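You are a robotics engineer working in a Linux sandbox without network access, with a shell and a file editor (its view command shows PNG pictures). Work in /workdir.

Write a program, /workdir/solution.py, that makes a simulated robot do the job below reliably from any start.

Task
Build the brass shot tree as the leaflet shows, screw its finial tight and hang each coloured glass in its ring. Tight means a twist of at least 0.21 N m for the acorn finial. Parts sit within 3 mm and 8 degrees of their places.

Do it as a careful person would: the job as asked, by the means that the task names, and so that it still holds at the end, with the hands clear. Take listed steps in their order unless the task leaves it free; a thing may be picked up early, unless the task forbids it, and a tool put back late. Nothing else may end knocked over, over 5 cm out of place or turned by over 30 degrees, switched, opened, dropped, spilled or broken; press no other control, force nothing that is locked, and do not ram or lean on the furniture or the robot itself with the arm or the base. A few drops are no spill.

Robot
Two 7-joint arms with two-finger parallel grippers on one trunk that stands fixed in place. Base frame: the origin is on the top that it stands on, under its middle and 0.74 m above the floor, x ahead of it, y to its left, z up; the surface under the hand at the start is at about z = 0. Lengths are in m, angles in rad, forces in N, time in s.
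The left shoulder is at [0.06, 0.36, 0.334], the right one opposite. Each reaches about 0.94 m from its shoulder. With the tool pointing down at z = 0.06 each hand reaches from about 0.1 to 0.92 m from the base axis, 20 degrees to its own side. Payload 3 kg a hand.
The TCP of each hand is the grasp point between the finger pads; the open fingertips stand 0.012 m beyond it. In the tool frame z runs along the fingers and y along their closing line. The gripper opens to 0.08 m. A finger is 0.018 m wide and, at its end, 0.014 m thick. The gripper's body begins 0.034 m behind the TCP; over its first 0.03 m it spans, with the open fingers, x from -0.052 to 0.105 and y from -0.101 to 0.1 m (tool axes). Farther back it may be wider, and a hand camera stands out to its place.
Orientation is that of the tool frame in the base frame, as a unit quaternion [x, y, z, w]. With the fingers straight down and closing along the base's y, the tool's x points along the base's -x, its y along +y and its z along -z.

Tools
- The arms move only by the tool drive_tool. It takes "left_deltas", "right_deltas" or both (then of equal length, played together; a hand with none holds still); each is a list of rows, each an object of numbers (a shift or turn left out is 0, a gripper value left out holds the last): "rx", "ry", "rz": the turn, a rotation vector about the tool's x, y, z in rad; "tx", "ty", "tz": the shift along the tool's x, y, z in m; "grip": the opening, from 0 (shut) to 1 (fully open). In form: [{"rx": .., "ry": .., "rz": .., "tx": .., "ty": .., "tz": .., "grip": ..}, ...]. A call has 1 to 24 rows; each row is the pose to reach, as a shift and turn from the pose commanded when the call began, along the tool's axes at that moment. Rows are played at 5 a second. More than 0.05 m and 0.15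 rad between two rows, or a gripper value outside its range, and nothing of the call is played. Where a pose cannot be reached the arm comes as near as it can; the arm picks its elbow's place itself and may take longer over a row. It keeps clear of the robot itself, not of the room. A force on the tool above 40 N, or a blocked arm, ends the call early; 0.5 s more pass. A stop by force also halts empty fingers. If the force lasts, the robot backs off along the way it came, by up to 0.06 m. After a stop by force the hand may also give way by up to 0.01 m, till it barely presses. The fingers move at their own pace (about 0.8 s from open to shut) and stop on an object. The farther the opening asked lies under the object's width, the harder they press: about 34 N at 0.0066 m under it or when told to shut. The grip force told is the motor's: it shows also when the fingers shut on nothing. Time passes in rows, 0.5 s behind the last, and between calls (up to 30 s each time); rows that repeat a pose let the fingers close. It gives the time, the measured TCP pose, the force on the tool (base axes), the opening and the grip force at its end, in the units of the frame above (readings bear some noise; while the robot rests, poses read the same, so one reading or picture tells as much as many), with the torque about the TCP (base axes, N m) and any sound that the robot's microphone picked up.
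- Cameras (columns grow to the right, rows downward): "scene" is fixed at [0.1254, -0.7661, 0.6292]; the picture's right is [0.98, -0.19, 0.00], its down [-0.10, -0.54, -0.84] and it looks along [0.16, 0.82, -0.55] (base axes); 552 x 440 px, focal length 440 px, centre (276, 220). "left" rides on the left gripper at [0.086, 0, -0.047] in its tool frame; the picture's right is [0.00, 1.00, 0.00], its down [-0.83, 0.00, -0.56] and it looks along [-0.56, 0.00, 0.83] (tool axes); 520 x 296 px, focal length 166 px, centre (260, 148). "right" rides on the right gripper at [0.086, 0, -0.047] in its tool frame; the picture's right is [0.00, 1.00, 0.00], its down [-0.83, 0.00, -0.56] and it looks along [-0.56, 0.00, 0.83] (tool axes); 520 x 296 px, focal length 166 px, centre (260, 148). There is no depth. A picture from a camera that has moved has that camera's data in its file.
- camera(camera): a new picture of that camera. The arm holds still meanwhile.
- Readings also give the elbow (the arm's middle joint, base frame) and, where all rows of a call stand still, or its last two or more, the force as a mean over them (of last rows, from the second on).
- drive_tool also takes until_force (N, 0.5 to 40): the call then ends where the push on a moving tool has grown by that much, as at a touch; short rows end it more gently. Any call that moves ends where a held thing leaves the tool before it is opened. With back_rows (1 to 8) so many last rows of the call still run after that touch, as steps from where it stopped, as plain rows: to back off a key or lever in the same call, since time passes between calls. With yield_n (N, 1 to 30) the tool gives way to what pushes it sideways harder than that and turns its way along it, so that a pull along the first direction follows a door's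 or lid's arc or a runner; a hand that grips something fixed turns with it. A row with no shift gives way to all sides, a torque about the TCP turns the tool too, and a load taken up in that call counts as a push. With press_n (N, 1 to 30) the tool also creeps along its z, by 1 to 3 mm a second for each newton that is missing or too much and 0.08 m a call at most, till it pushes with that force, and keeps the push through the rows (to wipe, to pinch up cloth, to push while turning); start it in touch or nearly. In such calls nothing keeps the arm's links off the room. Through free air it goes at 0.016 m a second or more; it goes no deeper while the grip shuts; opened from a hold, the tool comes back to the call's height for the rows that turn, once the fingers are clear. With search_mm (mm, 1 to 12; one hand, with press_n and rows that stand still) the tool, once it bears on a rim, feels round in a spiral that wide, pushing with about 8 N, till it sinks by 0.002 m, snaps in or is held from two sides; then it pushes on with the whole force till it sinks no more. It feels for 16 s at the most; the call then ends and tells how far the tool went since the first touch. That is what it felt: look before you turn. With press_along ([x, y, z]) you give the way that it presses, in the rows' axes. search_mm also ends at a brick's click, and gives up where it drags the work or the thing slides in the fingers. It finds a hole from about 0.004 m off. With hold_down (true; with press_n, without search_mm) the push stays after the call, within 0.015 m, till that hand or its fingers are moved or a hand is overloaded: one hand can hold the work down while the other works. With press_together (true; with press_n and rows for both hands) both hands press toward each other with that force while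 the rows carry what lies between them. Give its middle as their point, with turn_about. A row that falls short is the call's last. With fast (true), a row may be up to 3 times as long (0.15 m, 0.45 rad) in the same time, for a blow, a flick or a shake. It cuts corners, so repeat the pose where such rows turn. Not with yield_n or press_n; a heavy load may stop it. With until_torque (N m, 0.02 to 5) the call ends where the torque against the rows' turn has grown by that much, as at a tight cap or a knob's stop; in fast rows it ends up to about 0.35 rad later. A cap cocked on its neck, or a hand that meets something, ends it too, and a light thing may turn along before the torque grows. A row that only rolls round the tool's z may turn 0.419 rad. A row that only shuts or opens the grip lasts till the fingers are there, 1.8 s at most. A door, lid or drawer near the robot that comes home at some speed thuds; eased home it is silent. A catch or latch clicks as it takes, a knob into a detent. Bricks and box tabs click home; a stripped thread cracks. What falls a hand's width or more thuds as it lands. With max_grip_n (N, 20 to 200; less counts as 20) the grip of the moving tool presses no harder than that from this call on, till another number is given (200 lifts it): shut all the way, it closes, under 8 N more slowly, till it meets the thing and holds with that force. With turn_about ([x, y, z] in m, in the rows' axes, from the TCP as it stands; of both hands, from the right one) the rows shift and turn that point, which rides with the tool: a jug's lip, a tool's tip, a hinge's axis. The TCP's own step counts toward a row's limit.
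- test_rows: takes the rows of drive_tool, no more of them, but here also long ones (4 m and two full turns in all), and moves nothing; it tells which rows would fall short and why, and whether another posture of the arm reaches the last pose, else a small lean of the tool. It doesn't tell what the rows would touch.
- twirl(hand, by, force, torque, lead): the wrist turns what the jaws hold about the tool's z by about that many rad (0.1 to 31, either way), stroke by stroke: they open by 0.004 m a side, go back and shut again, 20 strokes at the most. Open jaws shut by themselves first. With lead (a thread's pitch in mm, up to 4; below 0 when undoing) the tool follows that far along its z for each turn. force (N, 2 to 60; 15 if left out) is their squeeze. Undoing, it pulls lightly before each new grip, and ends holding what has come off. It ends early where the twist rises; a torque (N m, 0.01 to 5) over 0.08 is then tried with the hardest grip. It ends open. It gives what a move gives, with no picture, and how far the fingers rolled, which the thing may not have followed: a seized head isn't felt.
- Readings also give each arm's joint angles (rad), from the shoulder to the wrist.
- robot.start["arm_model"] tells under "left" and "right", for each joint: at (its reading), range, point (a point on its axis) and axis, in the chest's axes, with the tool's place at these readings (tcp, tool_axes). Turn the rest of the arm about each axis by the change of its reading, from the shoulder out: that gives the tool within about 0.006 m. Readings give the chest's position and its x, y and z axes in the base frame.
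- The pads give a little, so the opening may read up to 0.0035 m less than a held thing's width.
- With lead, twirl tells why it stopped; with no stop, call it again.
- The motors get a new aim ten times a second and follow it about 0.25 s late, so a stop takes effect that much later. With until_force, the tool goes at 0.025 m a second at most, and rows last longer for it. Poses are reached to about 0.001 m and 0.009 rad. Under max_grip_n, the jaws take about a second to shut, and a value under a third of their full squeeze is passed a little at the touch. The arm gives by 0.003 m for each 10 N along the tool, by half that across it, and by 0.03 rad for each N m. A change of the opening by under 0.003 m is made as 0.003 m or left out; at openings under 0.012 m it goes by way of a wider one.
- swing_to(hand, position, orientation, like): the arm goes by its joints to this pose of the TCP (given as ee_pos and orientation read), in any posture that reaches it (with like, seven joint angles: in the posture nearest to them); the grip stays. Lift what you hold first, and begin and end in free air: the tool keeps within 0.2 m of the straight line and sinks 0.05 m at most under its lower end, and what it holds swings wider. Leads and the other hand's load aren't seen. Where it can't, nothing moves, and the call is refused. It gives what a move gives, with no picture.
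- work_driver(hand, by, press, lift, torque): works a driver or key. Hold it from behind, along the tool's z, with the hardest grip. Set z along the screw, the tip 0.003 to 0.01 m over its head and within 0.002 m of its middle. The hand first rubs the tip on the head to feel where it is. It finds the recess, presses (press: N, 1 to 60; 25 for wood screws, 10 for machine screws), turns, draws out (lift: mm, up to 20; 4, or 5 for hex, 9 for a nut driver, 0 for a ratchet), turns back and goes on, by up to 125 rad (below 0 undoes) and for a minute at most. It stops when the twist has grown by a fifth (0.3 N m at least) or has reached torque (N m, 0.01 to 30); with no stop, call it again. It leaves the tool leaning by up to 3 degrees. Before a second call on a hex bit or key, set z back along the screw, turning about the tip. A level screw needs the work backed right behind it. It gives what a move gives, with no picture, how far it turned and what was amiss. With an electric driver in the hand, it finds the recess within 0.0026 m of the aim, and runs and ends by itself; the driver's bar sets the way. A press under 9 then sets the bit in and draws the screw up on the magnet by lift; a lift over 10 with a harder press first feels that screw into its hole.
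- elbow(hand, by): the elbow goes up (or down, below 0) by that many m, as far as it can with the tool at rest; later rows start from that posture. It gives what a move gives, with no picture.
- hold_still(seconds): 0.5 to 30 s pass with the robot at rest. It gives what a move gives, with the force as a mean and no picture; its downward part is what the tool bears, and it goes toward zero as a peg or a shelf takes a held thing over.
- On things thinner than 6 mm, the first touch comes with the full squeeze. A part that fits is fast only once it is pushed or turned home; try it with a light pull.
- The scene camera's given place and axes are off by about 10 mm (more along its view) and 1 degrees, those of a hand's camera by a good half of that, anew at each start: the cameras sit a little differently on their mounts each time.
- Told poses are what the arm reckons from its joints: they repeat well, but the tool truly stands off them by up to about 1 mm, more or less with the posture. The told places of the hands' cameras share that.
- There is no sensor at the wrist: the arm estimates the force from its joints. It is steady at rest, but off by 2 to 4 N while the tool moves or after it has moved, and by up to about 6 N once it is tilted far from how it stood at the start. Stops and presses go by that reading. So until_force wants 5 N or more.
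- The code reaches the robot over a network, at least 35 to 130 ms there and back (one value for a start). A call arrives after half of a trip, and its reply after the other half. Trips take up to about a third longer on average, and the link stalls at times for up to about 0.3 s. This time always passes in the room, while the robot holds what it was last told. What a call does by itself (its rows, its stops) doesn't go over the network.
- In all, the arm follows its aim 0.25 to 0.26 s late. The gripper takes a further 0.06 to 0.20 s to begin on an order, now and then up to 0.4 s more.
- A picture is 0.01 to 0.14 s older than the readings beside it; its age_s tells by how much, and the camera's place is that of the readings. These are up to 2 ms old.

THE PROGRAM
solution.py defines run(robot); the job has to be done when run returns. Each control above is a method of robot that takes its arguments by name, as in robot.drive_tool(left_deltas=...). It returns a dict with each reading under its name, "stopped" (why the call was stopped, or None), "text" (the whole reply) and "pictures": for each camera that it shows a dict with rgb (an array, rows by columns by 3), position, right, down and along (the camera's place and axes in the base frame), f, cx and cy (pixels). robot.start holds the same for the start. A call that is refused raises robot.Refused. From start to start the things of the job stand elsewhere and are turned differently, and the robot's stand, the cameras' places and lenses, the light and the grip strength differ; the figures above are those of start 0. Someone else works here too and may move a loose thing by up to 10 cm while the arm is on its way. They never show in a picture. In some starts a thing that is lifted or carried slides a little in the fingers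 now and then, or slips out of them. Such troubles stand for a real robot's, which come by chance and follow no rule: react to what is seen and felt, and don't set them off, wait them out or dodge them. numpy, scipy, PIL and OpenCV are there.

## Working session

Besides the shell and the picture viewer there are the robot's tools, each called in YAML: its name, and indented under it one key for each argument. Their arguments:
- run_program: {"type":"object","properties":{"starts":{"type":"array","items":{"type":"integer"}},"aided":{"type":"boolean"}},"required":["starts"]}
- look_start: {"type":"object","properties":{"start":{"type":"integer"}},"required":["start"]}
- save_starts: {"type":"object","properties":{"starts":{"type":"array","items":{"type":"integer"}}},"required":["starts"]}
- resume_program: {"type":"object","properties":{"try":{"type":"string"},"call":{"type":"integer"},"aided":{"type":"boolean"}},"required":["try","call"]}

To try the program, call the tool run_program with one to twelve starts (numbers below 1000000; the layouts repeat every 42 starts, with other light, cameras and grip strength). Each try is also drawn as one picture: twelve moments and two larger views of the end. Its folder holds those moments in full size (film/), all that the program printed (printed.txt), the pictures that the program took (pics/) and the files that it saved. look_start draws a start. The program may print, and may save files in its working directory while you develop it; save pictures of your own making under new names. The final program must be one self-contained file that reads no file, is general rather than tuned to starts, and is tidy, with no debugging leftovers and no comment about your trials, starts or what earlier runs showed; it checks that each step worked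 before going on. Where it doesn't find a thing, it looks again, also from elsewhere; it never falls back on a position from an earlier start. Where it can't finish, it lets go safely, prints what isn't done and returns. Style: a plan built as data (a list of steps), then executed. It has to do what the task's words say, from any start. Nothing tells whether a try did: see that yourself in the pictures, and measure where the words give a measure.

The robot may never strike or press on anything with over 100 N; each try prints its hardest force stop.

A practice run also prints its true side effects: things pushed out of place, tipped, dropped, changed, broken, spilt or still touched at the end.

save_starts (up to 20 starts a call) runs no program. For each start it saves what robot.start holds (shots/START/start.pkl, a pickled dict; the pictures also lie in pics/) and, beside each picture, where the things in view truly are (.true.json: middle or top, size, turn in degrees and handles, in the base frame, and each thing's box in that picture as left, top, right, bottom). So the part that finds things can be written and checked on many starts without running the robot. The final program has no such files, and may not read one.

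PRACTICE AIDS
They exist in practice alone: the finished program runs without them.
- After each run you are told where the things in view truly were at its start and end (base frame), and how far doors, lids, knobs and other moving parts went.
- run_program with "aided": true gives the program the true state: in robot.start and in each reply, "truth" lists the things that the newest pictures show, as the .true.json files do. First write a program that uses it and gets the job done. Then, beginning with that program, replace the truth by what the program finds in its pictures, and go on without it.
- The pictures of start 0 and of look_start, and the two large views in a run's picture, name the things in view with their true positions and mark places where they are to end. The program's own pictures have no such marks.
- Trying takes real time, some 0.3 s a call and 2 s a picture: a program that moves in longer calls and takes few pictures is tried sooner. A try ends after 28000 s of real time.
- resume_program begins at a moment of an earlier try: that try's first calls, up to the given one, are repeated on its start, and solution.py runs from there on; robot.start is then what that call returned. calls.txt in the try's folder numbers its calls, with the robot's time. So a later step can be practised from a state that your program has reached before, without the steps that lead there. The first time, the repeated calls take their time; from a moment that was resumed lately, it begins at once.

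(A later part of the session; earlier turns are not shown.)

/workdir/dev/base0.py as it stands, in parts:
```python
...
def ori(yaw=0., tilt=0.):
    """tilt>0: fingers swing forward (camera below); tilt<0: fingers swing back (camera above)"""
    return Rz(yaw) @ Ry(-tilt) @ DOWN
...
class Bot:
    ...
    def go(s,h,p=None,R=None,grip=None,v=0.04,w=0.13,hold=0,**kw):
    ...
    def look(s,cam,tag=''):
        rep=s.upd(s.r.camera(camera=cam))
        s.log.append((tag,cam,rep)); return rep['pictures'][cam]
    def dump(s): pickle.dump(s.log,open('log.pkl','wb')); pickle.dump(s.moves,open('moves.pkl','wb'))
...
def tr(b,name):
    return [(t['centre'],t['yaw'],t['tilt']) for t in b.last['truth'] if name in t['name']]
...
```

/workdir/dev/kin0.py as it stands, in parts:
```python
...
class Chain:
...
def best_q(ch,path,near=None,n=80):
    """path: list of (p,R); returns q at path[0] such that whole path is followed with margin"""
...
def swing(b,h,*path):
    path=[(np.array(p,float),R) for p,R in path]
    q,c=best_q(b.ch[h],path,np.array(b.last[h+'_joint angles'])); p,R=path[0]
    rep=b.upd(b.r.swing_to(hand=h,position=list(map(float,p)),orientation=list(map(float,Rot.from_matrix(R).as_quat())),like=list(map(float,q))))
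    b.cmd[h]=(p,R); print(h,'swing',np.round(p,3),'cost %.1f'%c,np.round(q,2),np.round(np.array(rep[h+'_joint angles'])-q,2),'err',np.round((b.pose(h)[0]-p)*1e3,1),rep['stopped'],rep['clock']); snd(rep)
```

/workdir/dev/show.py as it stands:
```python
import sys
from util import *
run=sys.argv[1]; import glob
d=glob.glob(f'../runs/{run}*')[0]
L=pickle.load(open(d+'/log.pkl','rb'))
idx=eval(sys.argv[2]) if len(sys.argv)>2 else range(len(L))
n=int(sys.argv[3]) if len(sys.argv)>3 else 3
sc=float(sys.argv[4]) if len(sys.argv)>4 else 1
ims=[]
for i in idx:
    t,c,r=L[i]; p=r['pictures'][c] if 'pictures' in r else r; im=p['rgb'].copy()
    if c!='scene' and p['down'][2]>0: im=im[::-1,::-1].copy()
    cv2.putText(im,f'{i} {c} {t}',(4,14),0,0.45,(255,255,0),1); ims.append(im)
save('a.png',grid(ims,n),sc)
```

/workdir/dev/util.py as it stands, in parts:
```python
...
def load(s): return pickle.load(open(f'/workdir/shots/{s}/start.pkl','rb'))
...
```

run_program:
  starts: [3]
  aided: true

```text
start 3: the program ran to its end; ended at 47 s after 36 calls; force stops 0; side effects: none; picture: runs/010_start3/film.png
truly, at the start (base frame, m): tree stand middle [0.279, -0.005, 0.108], turned -84.0 degrees; long tree arm middle [0.379, 0.133, 0.009], turned -2.0 degrees; spacer sleeve middle [0.056, 0.06, 0.023], turned 155.0 degrees; green shooter glass middle [0.453, 0.02, 0.029], turned -34.0 degrees; green shooter glass middle [0.459, -0.157, 0.029], turned 46.0 degrees; medium tree arm middle [0.335, 0.205, 0.009], turned 0.0 degrees; spacer sleeve middle [0.363, -0.126, 0.023], turned -109.0 degrees; orange shooter glass middle [0.377, -0.305, 0.029], turned -46.0 degrees; orange shooter glass middle [0.321, -0.186, 0.029], turned -157.0 degrees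; short tree arm middle [0.349, 0.344, 0.009], turned 139.0 degrees; blue shooter glass middle [0.46, -0.262, 0.029], turned 106.0 degrees; blue shooter glass middle [0.111, -0.136, 0.029], turned 131.0 degrees; acorn finial middle [0.151, 0.05, 0.012], turned 57.0 degrees; shot tree leaflet middle [0.624, -0.16, 0.133], turned -90.0 degrees; absinthe glass middle [0.37, 0.545, 0.053], turned -90.0 degrees; red dasher bottle middle [0.415, -0.425, 0.05], turned -90.0 degrees
truly, at the end (base frame, m): tree stand middle [0.279, -0.005, 0.108], turned -84.0 degrees; long tree arm middle [0.279, -0.005, 0.067], turned 96.0 degrees; spacer sleeve middle [0.056, 0.06, 0.023], turned 155.0 degrees; green shooter glass middle [0.453, 0.02, 0.029], turned -34.0 degrees; medium tree arm middle [0.336, 0.209, 0.009], turned 0.0 degrees; spacer sleeve middle [0.363, -0.126, 0.023], turned -109.0 degrees; orange shooter glass middle [0.377, -0.305, 0.029], turned -46.0 degrees; orange shooter glass middle [0.321, -0.186, 0.029], turned -157.0 degrees; short tree arm middle [0.349, 0.344, 0.009], turned 139.0 degrees; blue shooter glass middle [0.46, -0.262, 0.029], turned 106.0 degrees; blue shooter glass middle [0.111, -0.136, 0.029], turned 131.0 degrees; acorn finial middle [0.151, 0.05, 0.012], turned 57.0 degrees; absinthe glass middle [0.37, 0.545, 0.053], turned -90.0 degrees; absinthe glass middle [0.37, 0.645, 0.053], turned -90.0 degrees; pewter saucer middle [0.26, 0.545, 0.007], turned -90.0 degrees; fountain leaflet middle [0.583, 0.68, 0.133], turned -90.0 degrees
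09  3.02  2.82 -0.33  0.3 ]
30 55 1014.5 [ 1.01 -1.17 -0.07  3.04  2.84 -0.23  0.26]
30 65 1017.7 [-2.86  0.76  1.75  3.04 -1.13  0.44 -3.65]
60 45 1017.5 [-2.86 -1.73 -0.6   3.04 -1.6   2.74 -1.23]
60 55 1014.1 [ 0.26 -1.43  0.75  3.04 -2.2  -0.53 -0.23]
60 65 1014.9 [ 0.4  -1.56  0.9   3.04 -2.24 -0.44  0.  ]
90 45 14.8 [ 2.38 -1.15 -0.79  2.96 -1.29  1.85 -0.78]
90 55 10.9 [ 1.74 -0.75 -0.15  3.01 -1.08  1.36 -0.87]
90 65 10.2 [ 1.79 -0.64 -0.1   3.01 -1.14  1.46 -0.74]
-60 65
left go [0.35 0.55 0.38] err mm [-0.2  0.1 -0.2] deg [-0.11  0.11 -0.23] F [-0.7, 1.4, 0.1] gap 0.0 20.0 stop None t 26.5
left swing [0.318 0.158 0.274] cost 0.9 [ 0.08 -0.12  0.13  2.52  0.75  1.68  0.52] [-0.02  0.    0.02 -0.   -0.    0.   -0.01] err [ 0.5 -0.1 -0.1] None 28.8
left go [0.3176 0.1584 0.154 ] err mm [ 0.  -0.  -0.1] deg [-0.33  0.   -0.29] F [-0.3, 0.0, 1.5] gap 0.0 20.5 stop None t 30.1
left go [0.2852 0.1349 0.154 ] err mm [-0.1 -0.  -0.2] deg [-0.14 -0.2  -0.1 ] F [-0.1, 1.4, -0.3] gap 0.0 20.0 stop None t 32.8
[([0.279, -0.006, 0.177], 96.0, 0)]
right go [ 0.279 -0.005  0.187] err mm [-0.5  0.2  0.3] deg [ 0.01 -0.16  0.16] F [-0.1, -1.5, 1.8] gap 0.0398 0.0 stop None t 34.4
[([0.279, -0.005, 0.165], 96.0, 3)]
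right go [ 0.279 -0.005  0.32 ] err mm [-0.2  0.   0. ] deg [ 0.01 -0.16  0.16] F [0.3, -0.3, -0.7] gap 0.0398 0.1 stop None t 35.9
left go [0.2852 0.1349 0.13  ] err mm [ 0.4  0.5 -0.8] deg [-0.23 -0.13 -0.21] F [-0.9, 1.4, -0.4] gap 0.0 20.3 stop None t 37.1
[([0.279, -0.005, 0.141], 96.0, 3)]
left go [0.2852 0.1349 0.09  ] err mm [ 0.   0.4 -0.4] deg [-0.23 -0.13 -0.21] F [0.7, 1.2, -1.2] gap 0.0 20.2 stop None t 39.0
[([0.279, -0.005, 0.101], 96.0, 3)]
left go [0.2852 0.1349 0.06  ] err mm [ 0.5 -0.1 -0.4] deg [-0.23 -0.13 -0.21] F [0.7, 1.7, -0.3] gap 0.0 20.3 stop None t 40.5
[([0.279, -0.005, 0.071], 96.0, 3)]
left go [0.2852 0.1349 0.045 ] err mm [-0.5  0.1  0. ] deg [-0.23 -0.13 -0.21] F [0.5, 1.5, 0.9] gap 0.0 20.4 stop None t 41.5
[([0.279, -0.005, 0.067], 96.0, 0)]
left go [0.3176 0.1584 0.045 ] err mm [-0.4  0.2  0.2] deg [-0.23 -0.13 -0.21] F [0.1, 0.2, 0.1] gap 0.0 19.7 stop None t 42.8
left go [0.3176 0.1584 0.3   ] err mm [-0.4  0.7 -0.1] deg [ 0.05 -0.08  0.06] F [1.3, -0.3, -0.2] gap 0.0 19.6 stop None t 44.7
[([0.279, -0.005, 0.067], 96.0, 0)] [([0.279, -0.005, 0.108], -84.0, 0)]
left swing [0.35 0.55 0.38] cost 0.4 [-0.41 -0.68 -0.14  2.57 -0.09  1.25 -0.49] [ 0.01  0.   -0.01 -0.   -0.    0.    0.  ] err [-0.3  0.1 -0.1] None 47.1
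```

```bash
cd /workdir; cut -c1-260 runs/010_start3/printed.txt | head -70
```

```text
left swing [0.35 0.55 0.38] cost 0.3 [-0.39 -0.68 -0.16  2.57 -0.11  1.25 -0.48] [ 0.  0. -0. -0. -0.  0. -0.] err [ 0.1  0.  -0.3] None 2.5
right swing [0.379 0.133 0.3  ] cost 1.1 [ 0.84  0.15  0.16  1.97 -0.03  1.03  1.05] [-0.03  0.    0.03 -0.   -0.01  0.    0.  ] err [ 1.  -0.2 -0.1] None 5.1
right go [0.379 0.133 0.1  ] err mm [ 0.   0.3 -0.1] deg [-0.   -0.11  0.17] F [0.7, -1.2, 0.9] gap 0.0449 0.0 stop None t 7.5
right go [0.379 0.133 0.019] err mm [ 0.2 -0.1  0.1] deg [-0.11  0.    0.17] F [0.1, -0.2, 1.0] gap 0.0449 0.0 stop None t 8.8
right go [0.379 0.133 0.019] err mm [ 0.3 -0.3  0.3] deg [0.   0.   0.17] F [0.1, 0.3, 1.1] gap 0.0277 27.2 stop None t 10.0
right go [0.379 0.133 0.31 ] err mm [-0.4 -0.4  0. ] deg [-0.11  0.    0.17] F [1.4, -1.3, -1.6] gap 0.0277 27.1 stop None t 12.3
right swing [ 0.279 -0.005  0.31 ] cost 0.8 [ 0.87 -0.37  0.14  2.52  0.06  0.99 -0.71] [-0.    0.    0.   -0.   -0.   -0.    0.01] err [0.2 0.  0.2] None 15.6
right go [ 0.279 -0.005  0.24 ] err mm [0.5 0.3 0.8] deg [ 0.09 -0.24  0.16] F [0.9, -0.5, 0.4] gap 0.0277 27.2 stop None t 16.6
[([0.28, -0.006, 0.23], 96.0, 0)]
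right go [ 0.279 -0.005  0.187] err mm [-0.4  0.1  0.7] deg [ 0.01 -0.16  0.16] F [0.8, -1.4, -0.4] gap 0.0277 27.1 stop None t 20.9
[([0.279, -0.006, 0.177], 96.0, 0)]
-90 45 0.4 [ 0.36 -0.1   0.12  2.35  0.41  1.58  0.43]
-90 55 0.4 [0.29 0.01 0.16 2.28 0.45 1.72 0.41]
-90 65 0.5 [0.25 0.12 0.16 2.2  0.48 1.85 0.4 ]
-60 45 0.7 [ 0.26 -0.33  0.05  2.61  0.63  1.42  0.66]
-60 55 0.7 [ 0.17 -0.23  0.08  2.56  0.7   1.56  0.58]
-60 65 0.7 [ 0.08 -0.12  0.13  2.52  0.75  1.68  0.52]
-30 45 7.9 [ 0.05 -0.69  0.18  2.91  0.91  1.31  0.89]
-30 55 7.0 [ 0.08 -0.59  0.05  2.9   0.96  1.37  0.79]
-30 65 5.7 [ 0.05 -0.48  0.01  2.89  1.02  1.48  0.68]
0 45 1014.5 [ 0.86 -0.52 -0.85  2.87 -2.44 -0.58 -1.99]
0 55 16.4 [ 1.07 -0.61 -1.23  2.93 -2.37 -0.58 -2.24]
0 65 16.1 [ 1.24 -0.68 -1.58  2.98 -2.27 -0.58 -2.56]
30 45 1014.4 [ 1.06 -0.98 -0.09  3.02  2.82 -0.33  0.3 ]
30 55 1014.5 [ 1.01 -1.17 -0.07  3.04  2.84 -0.23  0.26]
30 65 1017.7 [-2.86  0.76  1.75  3.04 -1.13  0.44 -3.65]
60 45 1017.5 [-2.86 -1.73 -0.6   3.04 -1.6   2.74 -1.23]
60 55 1014.1 [ 0.26 -1.43  0.75  3.04 -2.2  -0.53 -0.23]
60 65 1014.9 [ 0.4  -1.56  0.9   3.04 -2.24 -0.44  0.  ]
90 45 14.8 [ 2.38 -1.15 -0.79  2.96 -1.29  1.85 -0.78]
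90 55 10.9 [ 1.74 -0.75 -0.15  3.01 -1.08  1.36 -0.87]
90 65 10.2 [ 1.79 -0.64 -0.1   3.01 -1.14  1.46 -0.74]
-60 65
left go [0.35 0.55 0.38] err mm [-0.2  0.1 -0.2] deg [-0.11  0.11 -0.23] F [-0.7, 1.4, 0.1] gap 0.0 20.0 stop None t 26.5
left swing [0.318 0.158 0.274] cost 0.9 [ 0.08 -0.12  0.13  2.52  0.75  1.68  0.52] [-0.02  0.    0.02 -0.   -0.    0.   -0.01] err [ 0.5 -0.1 -0.1] None 28.8
left go [0.3176 0.1584 0.154 ] err mm [ 0.  -0.  -0.1] deg [-0.33  0.   -0.29] F [-0.3, 0.0, 1.5] gap 0.0 20.5 stop None t 30.1
left go [0.2852 0.1349 0.154 ] err mm [-0.1 -0.  -0.2] deg [-0.14 -0.2  -0.1 ] F [-0.1, 1.4, -0.3] gap 0.0 20.0 stop None t 32.8
[([0.279, -0.006, 0.177], 96.0, 0)]
right go [ 0.279 -0.005  0.187] err mm [-0.5  0.2  0.3] deg [ 0.01 -0.16  0.16] F [-0.1, -1.5, 1.8] gap 0.0398 0.0 stop None t 34.4
[([0.279, -0.005, 0.165], 96.0, 3)]
right go [ 0.279 -0.005  0.32 ] err mm [-0.2  0.   0. ] deg [ 0.01 -0.16  0.16] F [0.3, -0.3, -0.7] gap 0.0398 0.1 stop None t 35.9
left go [0.2852 0.1349 0.13  ] err mm [ 0.4  0.5 -0.8] deg [-0.23 -0.13 -0.21] F [-0.9, 1.4, -0.4] gap 0.0 20.3 stop None t 37.1
[([0.279, -0.005, 0.141], 96.0, 3)]
left go [0.2852 0.1349 0.09  ] err mm [ 0.   0.4 -0.4] deg [-0.23 -0.13 -0.21] F [0.7, 1.2, -1.2] gap 0.0 20.2 stop None t 39.0
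[([0.279, -0.005, 0.101], 96.0, 3)]
left go [0.2852 0.1349 0.06  ] err mm [ 0.5 -0.1 -0.4] deg [-0.23 -0.13 -0.21] F [0.7, 1.7, -0.3] gap 0.0 20.3 stop None t 40.5
[([0.279, -0.005, 0.071], 96.0, 3)]
left go [0.2852 0.1349 0.045 ] err mm [-0.5  0.1  0. ] deg [-0.23 -0.13 -0.21] F [0.5, 1.5, 0.9] gap 0.0 20.4 stop None t 41.5
[([0.279, -0.005, 0.067], 96.0, 0)]
left go [0.3176 0.1584 0.045 ] err mm [-0.4  0.2  0.2] deg [-0.23 -0.13 -0.21] F [0.1, 0.2, 0.1] gap 0.0 19.7 stop None t 42.8
left go [0.3176 0.1584 0.3   ] err mm [-0.4  0.7 -0.1] deg [ 0.05 -0.08  0.06] F [1.3, -0.3, -0.2] gap 0.0 19.6 stop None t 44.7
[([0.279, -0.005, 0.067], 96.0, 0)] [([0.279, -0.005, 0.108], -84.0, 0)]
left swing [0.35 0.55 0.38] cost 0.4 [-0.41 -0.68 -0.14  2.57 -0.09  1.25 -0.49] [ 0.01  0.   -0.01 -0.   -0.    0.    0.  ] err [-0.3  0.1 -0.1] None 47.1
```

```bash
cd /workdir/dev; python3 show.py 010 "[0,1,2,3,5,6,8,9,10,11,12]"
```

```text
(no output)
```

View /workdir/v/a.png

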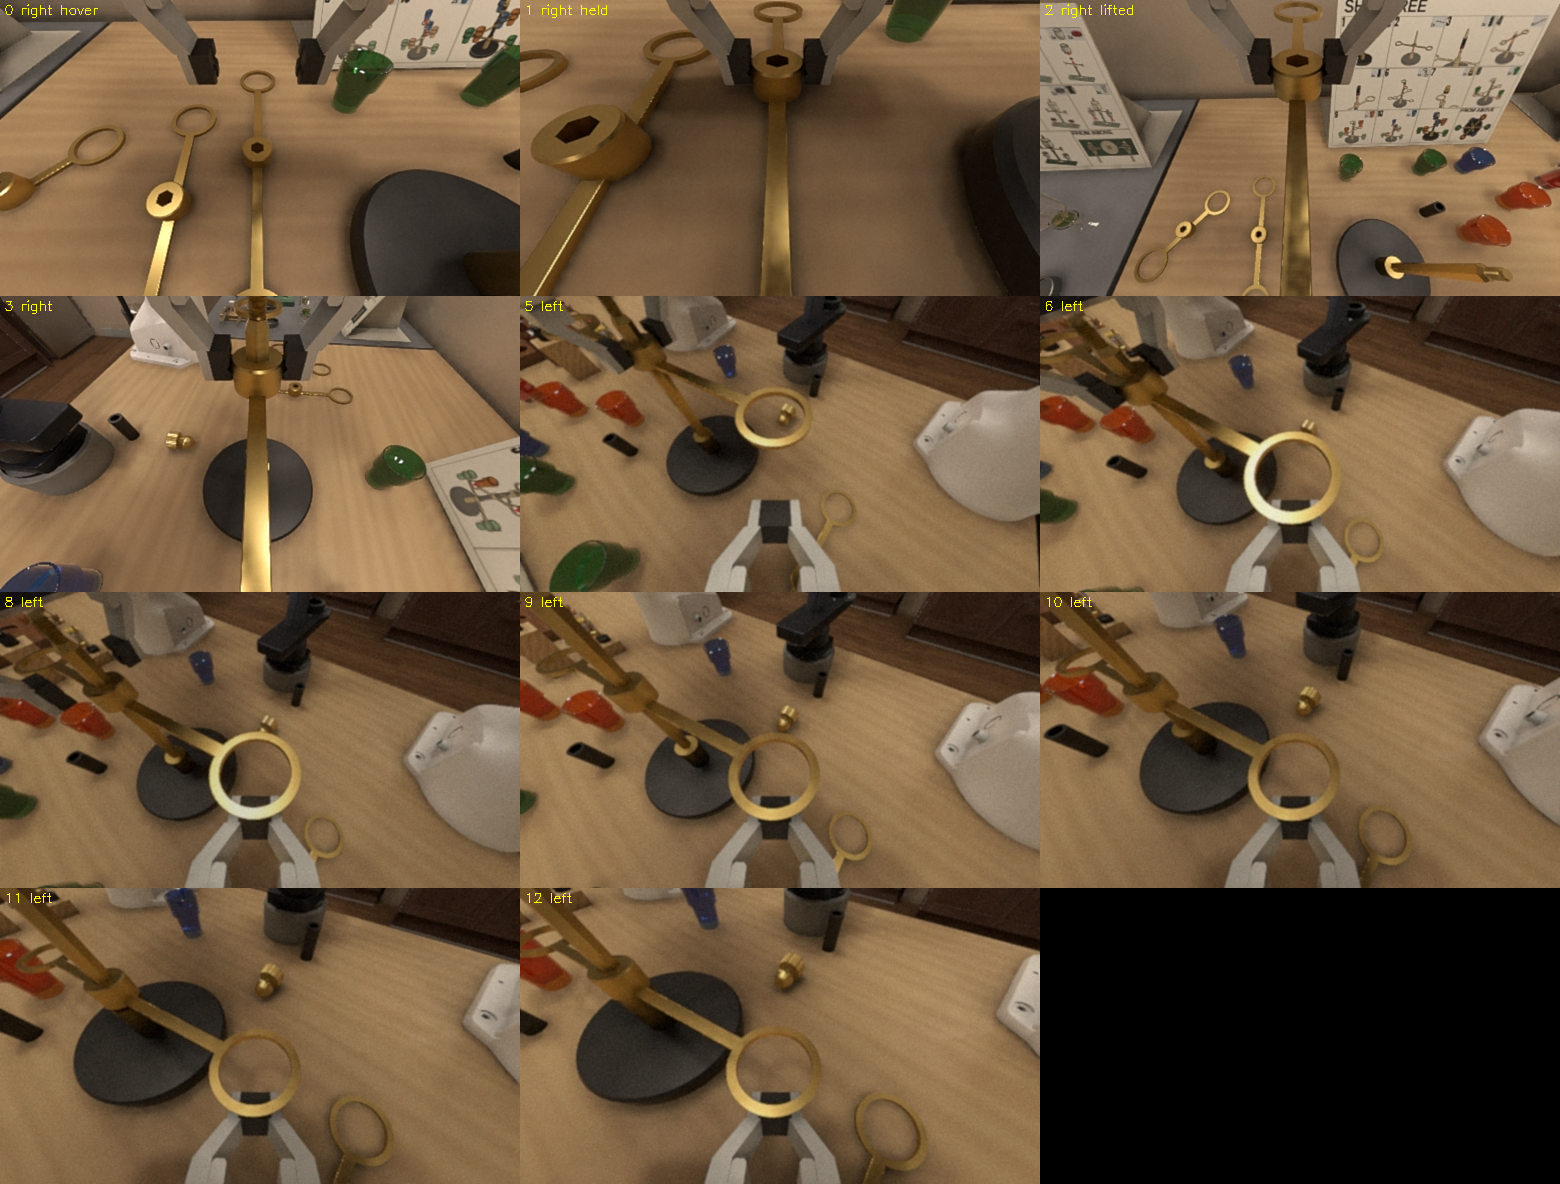

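```bash
cd /workdir; cat >> dev/kin0.py <<'E'
def up(p,z): return np.array([p[0],p[1],z])
def park(b,h): swing(b,h,([0.35,0.55 if h=='left' else -0.5,0.38],ori(0)))
def pick(b,h,p,R,gap,z):
    swing(b,h,(up(p,0.3),R),(up(p,z),R))
    b.go(h,up(p,0.1),grip=gap); b.look(h,'hover')
    b.go(h,up(p,z)); b.go(h,grip=0,hold=1); b.look(h,'held'); b.go(h,up(p,0.31)); b.look(h,'lifted')
def newbot(robot):
    b=Bot(robot); st=pickle.load(open('/workdir/shots/3/start.pkl','rb')); b.ch={h:Chain(st,h) for h in('left','right')}; return b
E
cat > dev/e7.py <<'E'
def run(robot):
    b=newbot(robot)
    S=np.array([0.279,-0.005,0]); sy=np.radians(-84)
    def put(h,R,z0,name):
        swing(b,h,(up(S,0.31),R),(up(S,0.186),R))
        b.go(h,up(S,z0)); b.look(h,'above'); print(tr(b,name))
        b.go(h,up(S,0.187),v=0.004,until_force=6); b.look(h,'on'); print(tr(b,name))
        b.go(h,grip=0.04,hold=2); b.go(h,up(S,0.32)); b.look(h,'after'); print(tr(b,name))
    b.go('right',up(S,0.36))
    pick(b,'right',[0.363,-0.126],ori(0.3),0.04,0.044); put('right',ori(1.0),0.27,'sleeve')
    park(b,'right'); b.go('left',grip=0.05)
    pick(b,'left',[0.336,0.209],ori(0),0.045,0.019); put('left',ori(sy+np.pi/3),0.245,'medium')
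    pick(b,'left',[0.056,0.06],ori(-1.57-0.4+np.pi/2+0.4-1.57+1.57),0.035,0.046) if False else None
    pick(b,'left',[0.056,0.06],ori(np.radians(-150)) ,0.035,0.046) if False else None
    for yaw in range(-180,180,30):
        R=ori(np.radians(yaw)); p=np.array([0.056,0.06,0.046])
        print(yaw,[round(best_q(b.ch[h],[(up(p,0.3),R),(p,R)])[1],1) for h in('left','right')])
    b.dump()
E
cat dev/base0.py dev/kin0.py dev/e7.py > solution.py
```

```text
(no output)
```

resume_program:
  try: "010_start3"
  call: 36
  aided: true

```text
start 3: the program ran to its end; ended at 90 s after 35 calls; force stops 0; side effects: none; picture: runs/011_start3/film.png
truly, at the start (base frame, m): tree stand middle [0.279, -0.005, 0.108], turned -84.0 degrees; long tree arm middle [0.379, 0.133, 0.009], turned -2.0 degrees; spacer sleeve middle [0.056, 0.06, 0.023], turned 155.0 degrees; green shooter glass middle [0.453, 0.02, 0.029], turned -34.0 degrees; green shooter glass middle [0.459, -0.157, 0.029], turned 46.0 degrees; medium tree arm middle [0.335, 0.205, 0.009], turned 0.0 degrees; spacer sleeve middle [0.363, -0.126, 0.023], turned -109.0 degrees; orange shooter glass middle [0.377, -0.305, 0.029], turned -46.0 degrees; orange shooter glass middle [0.321, -0.186, 0.029], turned -157.0 degrees; short tree arm middle [0.349, 0.344, 0.009], turned 139.0 degrees; blue shooter glass middle [0.46, -0.262, 0.029], turned 106.0 degrees; blue shooter glass middle [0.111, -0.136, 0.029], turned 131.0 degrees; acorn finial middle [0.151, 0.05, 0.012], turned 57.0 degrees; shot tree leaflet middle [0.624, -0.16, 0.133], turned -90.0 degrees; absinthe glass middle [0.37, 0.545, 0.053], turned -90.0 degrees; red dasher bottle middle [0.415, -0.425, 0.05], turned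 -90.0 degrees
truly, at the end (base frame, m): tree stand middle [0.279, -0.005, 0.108], turned -84.0 degrees; long tree arm middle [0.279, -0.005, 0.067], turned 96.0 degrees; spacer sleeve middle [0.056, 0.06, 0.023], turned 155.0 degrees; green shooter glass middle [0.453, 0.02, 0.029], turned -34.0 degrees; green shooter glass middle [0.459, -0.157, 0.029], turned 46.0 degrees; medium tree arm middle [0.417, 0.185, 0.009], turned 1.0 degrees; spacer sleeve middle [0.278, -0.006, 0.099], turned -70.0 degrees; orange shooter glass middle [0.377, -0.305, 0.029], turned -46.0 degrees; orange shooter glass middle [0.321, -0.186, 0.029], turned -157.0 degrees; short tree arm middle [0.349, 0.344, 0.009], turned 139.0 degrees; blue shooter glass middle [0.46, -0.262, 0.029], turned 106.0 degrees; blue shooter glass middle [0.111, -0.136, 0.029], turned 131.0 degrees; acorn finial middle [0.151, 0.05, 0.012], turned 57.0 degrees; mist pump middle [0.31, -0.435, 0.057], turned -90.0 degrees; small rye bottle middle [0.44, -0.515, 0.07], turned -90.0 degrees; amber rinse bottle middle [0.325, -0.525, 0.046], turned -90.0 degrees
1 stop None t 68.6
[([0.056, 0.06, 0.023], 155.0, 0), ([0.278, -0.006, 0.099], -70.0, 0)]
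right swing [ 0.35 -0.5   0.38] cost 0.3 [-0.29 -0.77 -0.14  2.62 -0.1   1.28 -0.36] [ 0.01 -0.   -0.01 -0.   -0.    0.    0.  ] err [-0.1 -0.1  0. ] None 71.3
left go [0.3498 0.5502 0.38  ] err mm [ 0.3 -0.2  0.3] deg [ 0.11  0.11 -0.  ] F [-0.6, -0.7, -0.1] gap 0.0499 0.0 stop None t 72.5
left swing [0.336 0.209 0.3  ] cost 8.0 [-0.53 -1.18  0.91  2.74  0.83  1.44 -0.22] [ 0.05  0.05 -0.03  0.01 -0.04 -0.04  0.04] err [-0.7  0.1 -0.3] None 75.0
left go [0.336 0.209 0.1  ] err mm [-0.4 -0.3  0.1] deg [0.   0.34 0.  ] F [1.2, 0.2, 1.6] gap 0.0449 0.1 stop None t 76.6
left go [0.336 0.209 0.019] err mm [-0.2  0.3  0. ] deg [0.   0.23 0.  ] F [-1.8, 0.4, 0.6] gap 0.0449 0.0 stop None t 78.0
left go [0.336 0.209 0.019] err mm [-0.3  0.2 -0.1] deg [0.   0.23 0.  ] F [-1.7, 0.2, 1.0] gap 0.0 13.6 stop None t 79.4
left go [0.336 0.209 0.31 ] err mm [-0.5  0.3  0. ] deg [-0.11  0.11  0.  ] F [-0.4, 0.5, -0.2] gap 0.0 14.2 stop None t 81.7
left swing [ 0.279 -0.005  0.31 ] cost 0.9 [ 0.66 -0.36  0.36  2.49  0.15  1.    0.49] [-0.01 -0.    0.01  0.    0.    0.   -0.  ] err [-0.2 -0.5 -0.1] None 84.5
left go [ 0.279 -0.005  0.245] err mm [-0.2  0.5  0.1] deg [ 0.09 -0.14 -0.13] F [0.4, 1.1, 1.1] gap 0.0 14.2 stop None t 85.5
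[([0.417, 0.185, 0.009], 1.0, 0)]
left go [ 0.279 -0.005  0.187] err mm [-0.3 -0.3 41.3] deg [-0.05 -0.22 -0.13] F [0.3, 1.5, 1.7] gap 0.0 14.4 stop stopped in row 6 (left hand): the force on the tool changed by as much t 87.4
   >> ["stopped in row 6 (left hand): the force on the tool changed by as much as was asked; the commanded pose now lies on the row's line, as far along as the tool got"]
[([0.417, 0.185, 0.009], 1.0, 0)]
left go [ 0.2787 -0.0053  0.2283] err mm [ 0.  -0.1 -0.1] deg [0. 0. 0.] F [0.4, 1.2, 0.8] gap 0.0402 0.2 stop None t 89.1
left go [ 0.279 -0.005  0.32 ] err mm [0.1 0.2 0. ] deg [0. 0. 0.] F [-0.3, 0.9, 0.0] gap 0.0402 0.1 stop None t 90.3
[([0.417, 0.185, 0.009], 1.0, 0)]
-180 [np.float64(9.2), np.float64(1.1)]
-150 [np.float64(9.1), np.float64(1.2)]
-120 [np.float64(8.9), np.float64(1.4)]
-90 [np.float64(8.9), np.float64(1.6)]
-60 [np.float64(8.9), np.float64(5.5)]
-30 [np.float64(8.9), np.float64(5.3)]
0 [np.float64(9.0), np.float64(1.6)]
30 [np.float64(9.2), np.float64(1.4)]
60 [np.float64(9.4), np.float64(1.2)]
90 [np.float64(11.0), np.float64(1.1)]
120 [np.float64(10.5), np.float64(1.1)]
150 [np.float64(9.5), np.float64(1.1)]
```

```bash
cd /workdir; ls runs; cut -c1-220 runs/011*/printed.txt | head -70
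```

```text
004_start3
005_start3
006_start3
007_start3
008_start3
009_start3
010_start3
011_start3
right go [ 0.279 -0.005  0.36 ] err mm [ 0.  -0.2  0. ] deg [0. 0. 0.] F [0.4, -1.4, -0.2] gap 0.0398 0.0 stop None t 48.3
right swing [ 0.363 -0.126  0.3  ] cost 2.0 [ 0.5  -0.48  0.15  2.63  0.08  0.98  0.29] [-0.03 -0.    0.03  0.    0.02  0.   -0.01] err [-0.1  0.2  0. ] None 50.6
right go [ 0.363 -0.126  0.1  ] err mm [0.2 0.4 1. ] deg [0.11 0.02 0.06] F [-0.2, -0.6, 0.0] gap 0.0398 0.1 stop None t 52.2
right go [ 0.363 -0.126  0.044] err mm [0.6 0.3 0.5] deg [0.23 0.03 0.06] F [0.4, -1.1, -0.3] gap 0.0398 0.0 stop None t 53.3
right go [ 0.363 -0.126  0.044] err mm [ 0.   0.1 -0.3] deg [0.23 0.03 0.06] F [0.6, -1.1, -0.3] gap 0.0203 26.7 stop None t 54.7
right go [ 0.363 -0.126  0.31 ] err mm [-0.6 -0.2  0.4] deg [0.11 0.02 0.06] F [0.5, 0.6, -2.1] gap 0.0203 27.1 stop None t 56.8
right swing [ 0.279 -0.005  0.31 ] cost 0.5 [ 0.79 -0.38  0.22  2.52  0.1   0.99 -0.06] [-0.01  0.    0.01 -0.    0.    0.01 -0.  ] err [ 0.6 -0.8  0.2] None 58.9
right go [ 0.279 -0.005  0.27 ] err mm [-0.1 -0.6 -0.4] deg [-0.16  0.05 -0.17] F [0.3, -1.1, 0.2] gap 0.0203 27.0 stop None t 59.9
[([0.056, 0.06, 0.023], 155.0, 0), ([0.279, -0.006, 0.249], -69.0, 0)]
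right go [ 0.279 -0.005  0.187] err mm [-0.1 -0.5 -0.1] deg [-0.16  0.05 -0.17] F [1.0, -1.3, 0.2] gap 0.0203 26.7 stop None t 64.8
[([0.056, 0.06, 0.023], 155.0, 0), ([0.279, -0.006, 0.166], -69.0, 0)]
right go [ 0.279 -0.005  0.187] err mm [ 0.1 -0.4 -0.1] deg [-0.16  0.05 -0.17] F [0.5, -1.4, 0.4] gap 0.0402 0.0 stop None t 66.5
right go [ 0.279 -0.005  0.32 ] err mm [ 0.1 -0.1 -0.2] deg [ 0.05 -0.1  -0.17] F [1.1, -1.0, 0.2] gap 0.0402 0.1 stop None t 68.6
[([0.056, 0.06, 0.023], 155.0, 0), ([0.278, -0.006, 0.099], -70.0, 0)]
right swing [ 0.35 -0.5   0.38] cost 0.3 [-0.29 -0.77 -0.14  2.62 -0.1   1.28 -0.36] [ 0.01 -0.   -0.01 -0.   -0.    0.    0.  ] err [-0.1 -0.1  0. ] None 71.3
left go [0.3498 0.5502 0.38  ] err mm [ 0.3 -0.2  0.3] deg [ 0.11  0.11 -0.  ] F [-0.6, -0.7, -0.1] gap 0.0499 0.0 stop None t 72.5
left swing [0.336 0.209 0.3  ] cost 8.0 [-0.53 -1.18  0.91  2.74  0.83  1.44 -0.22] [ 0.05  0.05 -0.03  0.01 -0.04 -0.04  0.04] err [-0.7  0.1 -0.3] None 75.0
left go [0.336 0.209 0.1  ] err mm [-0.4 -0.3  0.1] deg [0.   0.34 0.  ] F [1.2, 0.2, 1.6] gap 0.0449 0.1 stop None t 76.6
left go [0.336 0.209 0.019] err mm [-0.2  0.3  0. ] deg [0.   0.23 0.  ] F [-1.8, 0.4, 0.6] gap 0.0449 0.0 stop None t 78.0
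left go [0.336 0.209 0.019] err mm [-0.3  0.2 -0.1] deg [0.   0.23 0.  ] F [-1.7, 0.2, 1.0] gap 0.0 13.6 stop None t 79.4
left go [0.336 0.209 0.31 ] err mm [-0.5  0.3  0. ] deg [-0.11  0.11  0.  ] F [-0.4, 0.5, -0.2] gap 0.0 14.2 stop None t 81.7
left swing [ 0.279 -0.005  0.31 ] cost 0.9 [ 0.66 -0.36  0.36  2.49  0.15  1.    0.49] [-0.01 -0.    0.01  0.    0.    0.   -0.  ] err [-0.2 -0.5 -0.1] None 84.5
left go [ 0.279 -0.005  0.245] err mm [-0.2  0.5  0.1] deg [ 0.09 -0.14 -0.13] F [0.4, 1.1, 1.1] gap 0.0 14.2 stop None t 85.5
[([0.417, 0.185, 0.009], 1.0, 0)]
left go [ 0.279 -0.005  0.187] err mm [-0.3 -0.3 41.3] deg [-0.05 -0.22 -0.13] F [0.3, 1.5, 1.7] gap 0.0 14.4 stop stopped in row 6 (left hand): the force on the tool changed by as much t 87.4
   >> ["stopped in row 6 (left hand): the force on the tool changed by as much as was asked; the commanded pose now lies on the row's line, as far along as the tool got"]
[([0.417, 0.185, 0.009], 1.0, 0)]
left go [ 0.2787 -0.0053  0.2283] err mm [ 0.  -0.1 -0.1] deg [0. 0. 0.] F [0.4, 1.2, 0.8] gap 0.0402 0.2 stop None t 89.1
left go [ 0.279 -0.005  0.32 ] err mm [0.1 0.2 0. ] deg [0. 0. 0.] F [-0.3, 0.9, 0.0] gap 0.0402 0.1 stop None t 90.3
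[([0.417, 0.185, 0.009], 1.0, 0)]
-180 [np.float64(9.2), np.float64(1.1)]
-150 [np.float64(9.1), np.float64(1.2)]
-120 [np.float64(8.9), np.float64(1.4)]
-90 [np.float64(8.9), np.float64(1.6)]
-60 [np.float64(8.9), np.float64(5.5)]
-30 [np.float64(8.9), np.float64(5.3)]
0 [np.float64(9.0), np.float64(1.6)]
30 [np.float64(9.2), np.float64(1.4)]
60 [np.float64(9.4), np.float64(1.2)]
90 [np.float64(11.0), np.float64(1.1)]
120 [np.float64(10.5), np.float64(1.1)]
150 [np.float64(9.5), np.float64(1.1)]
```

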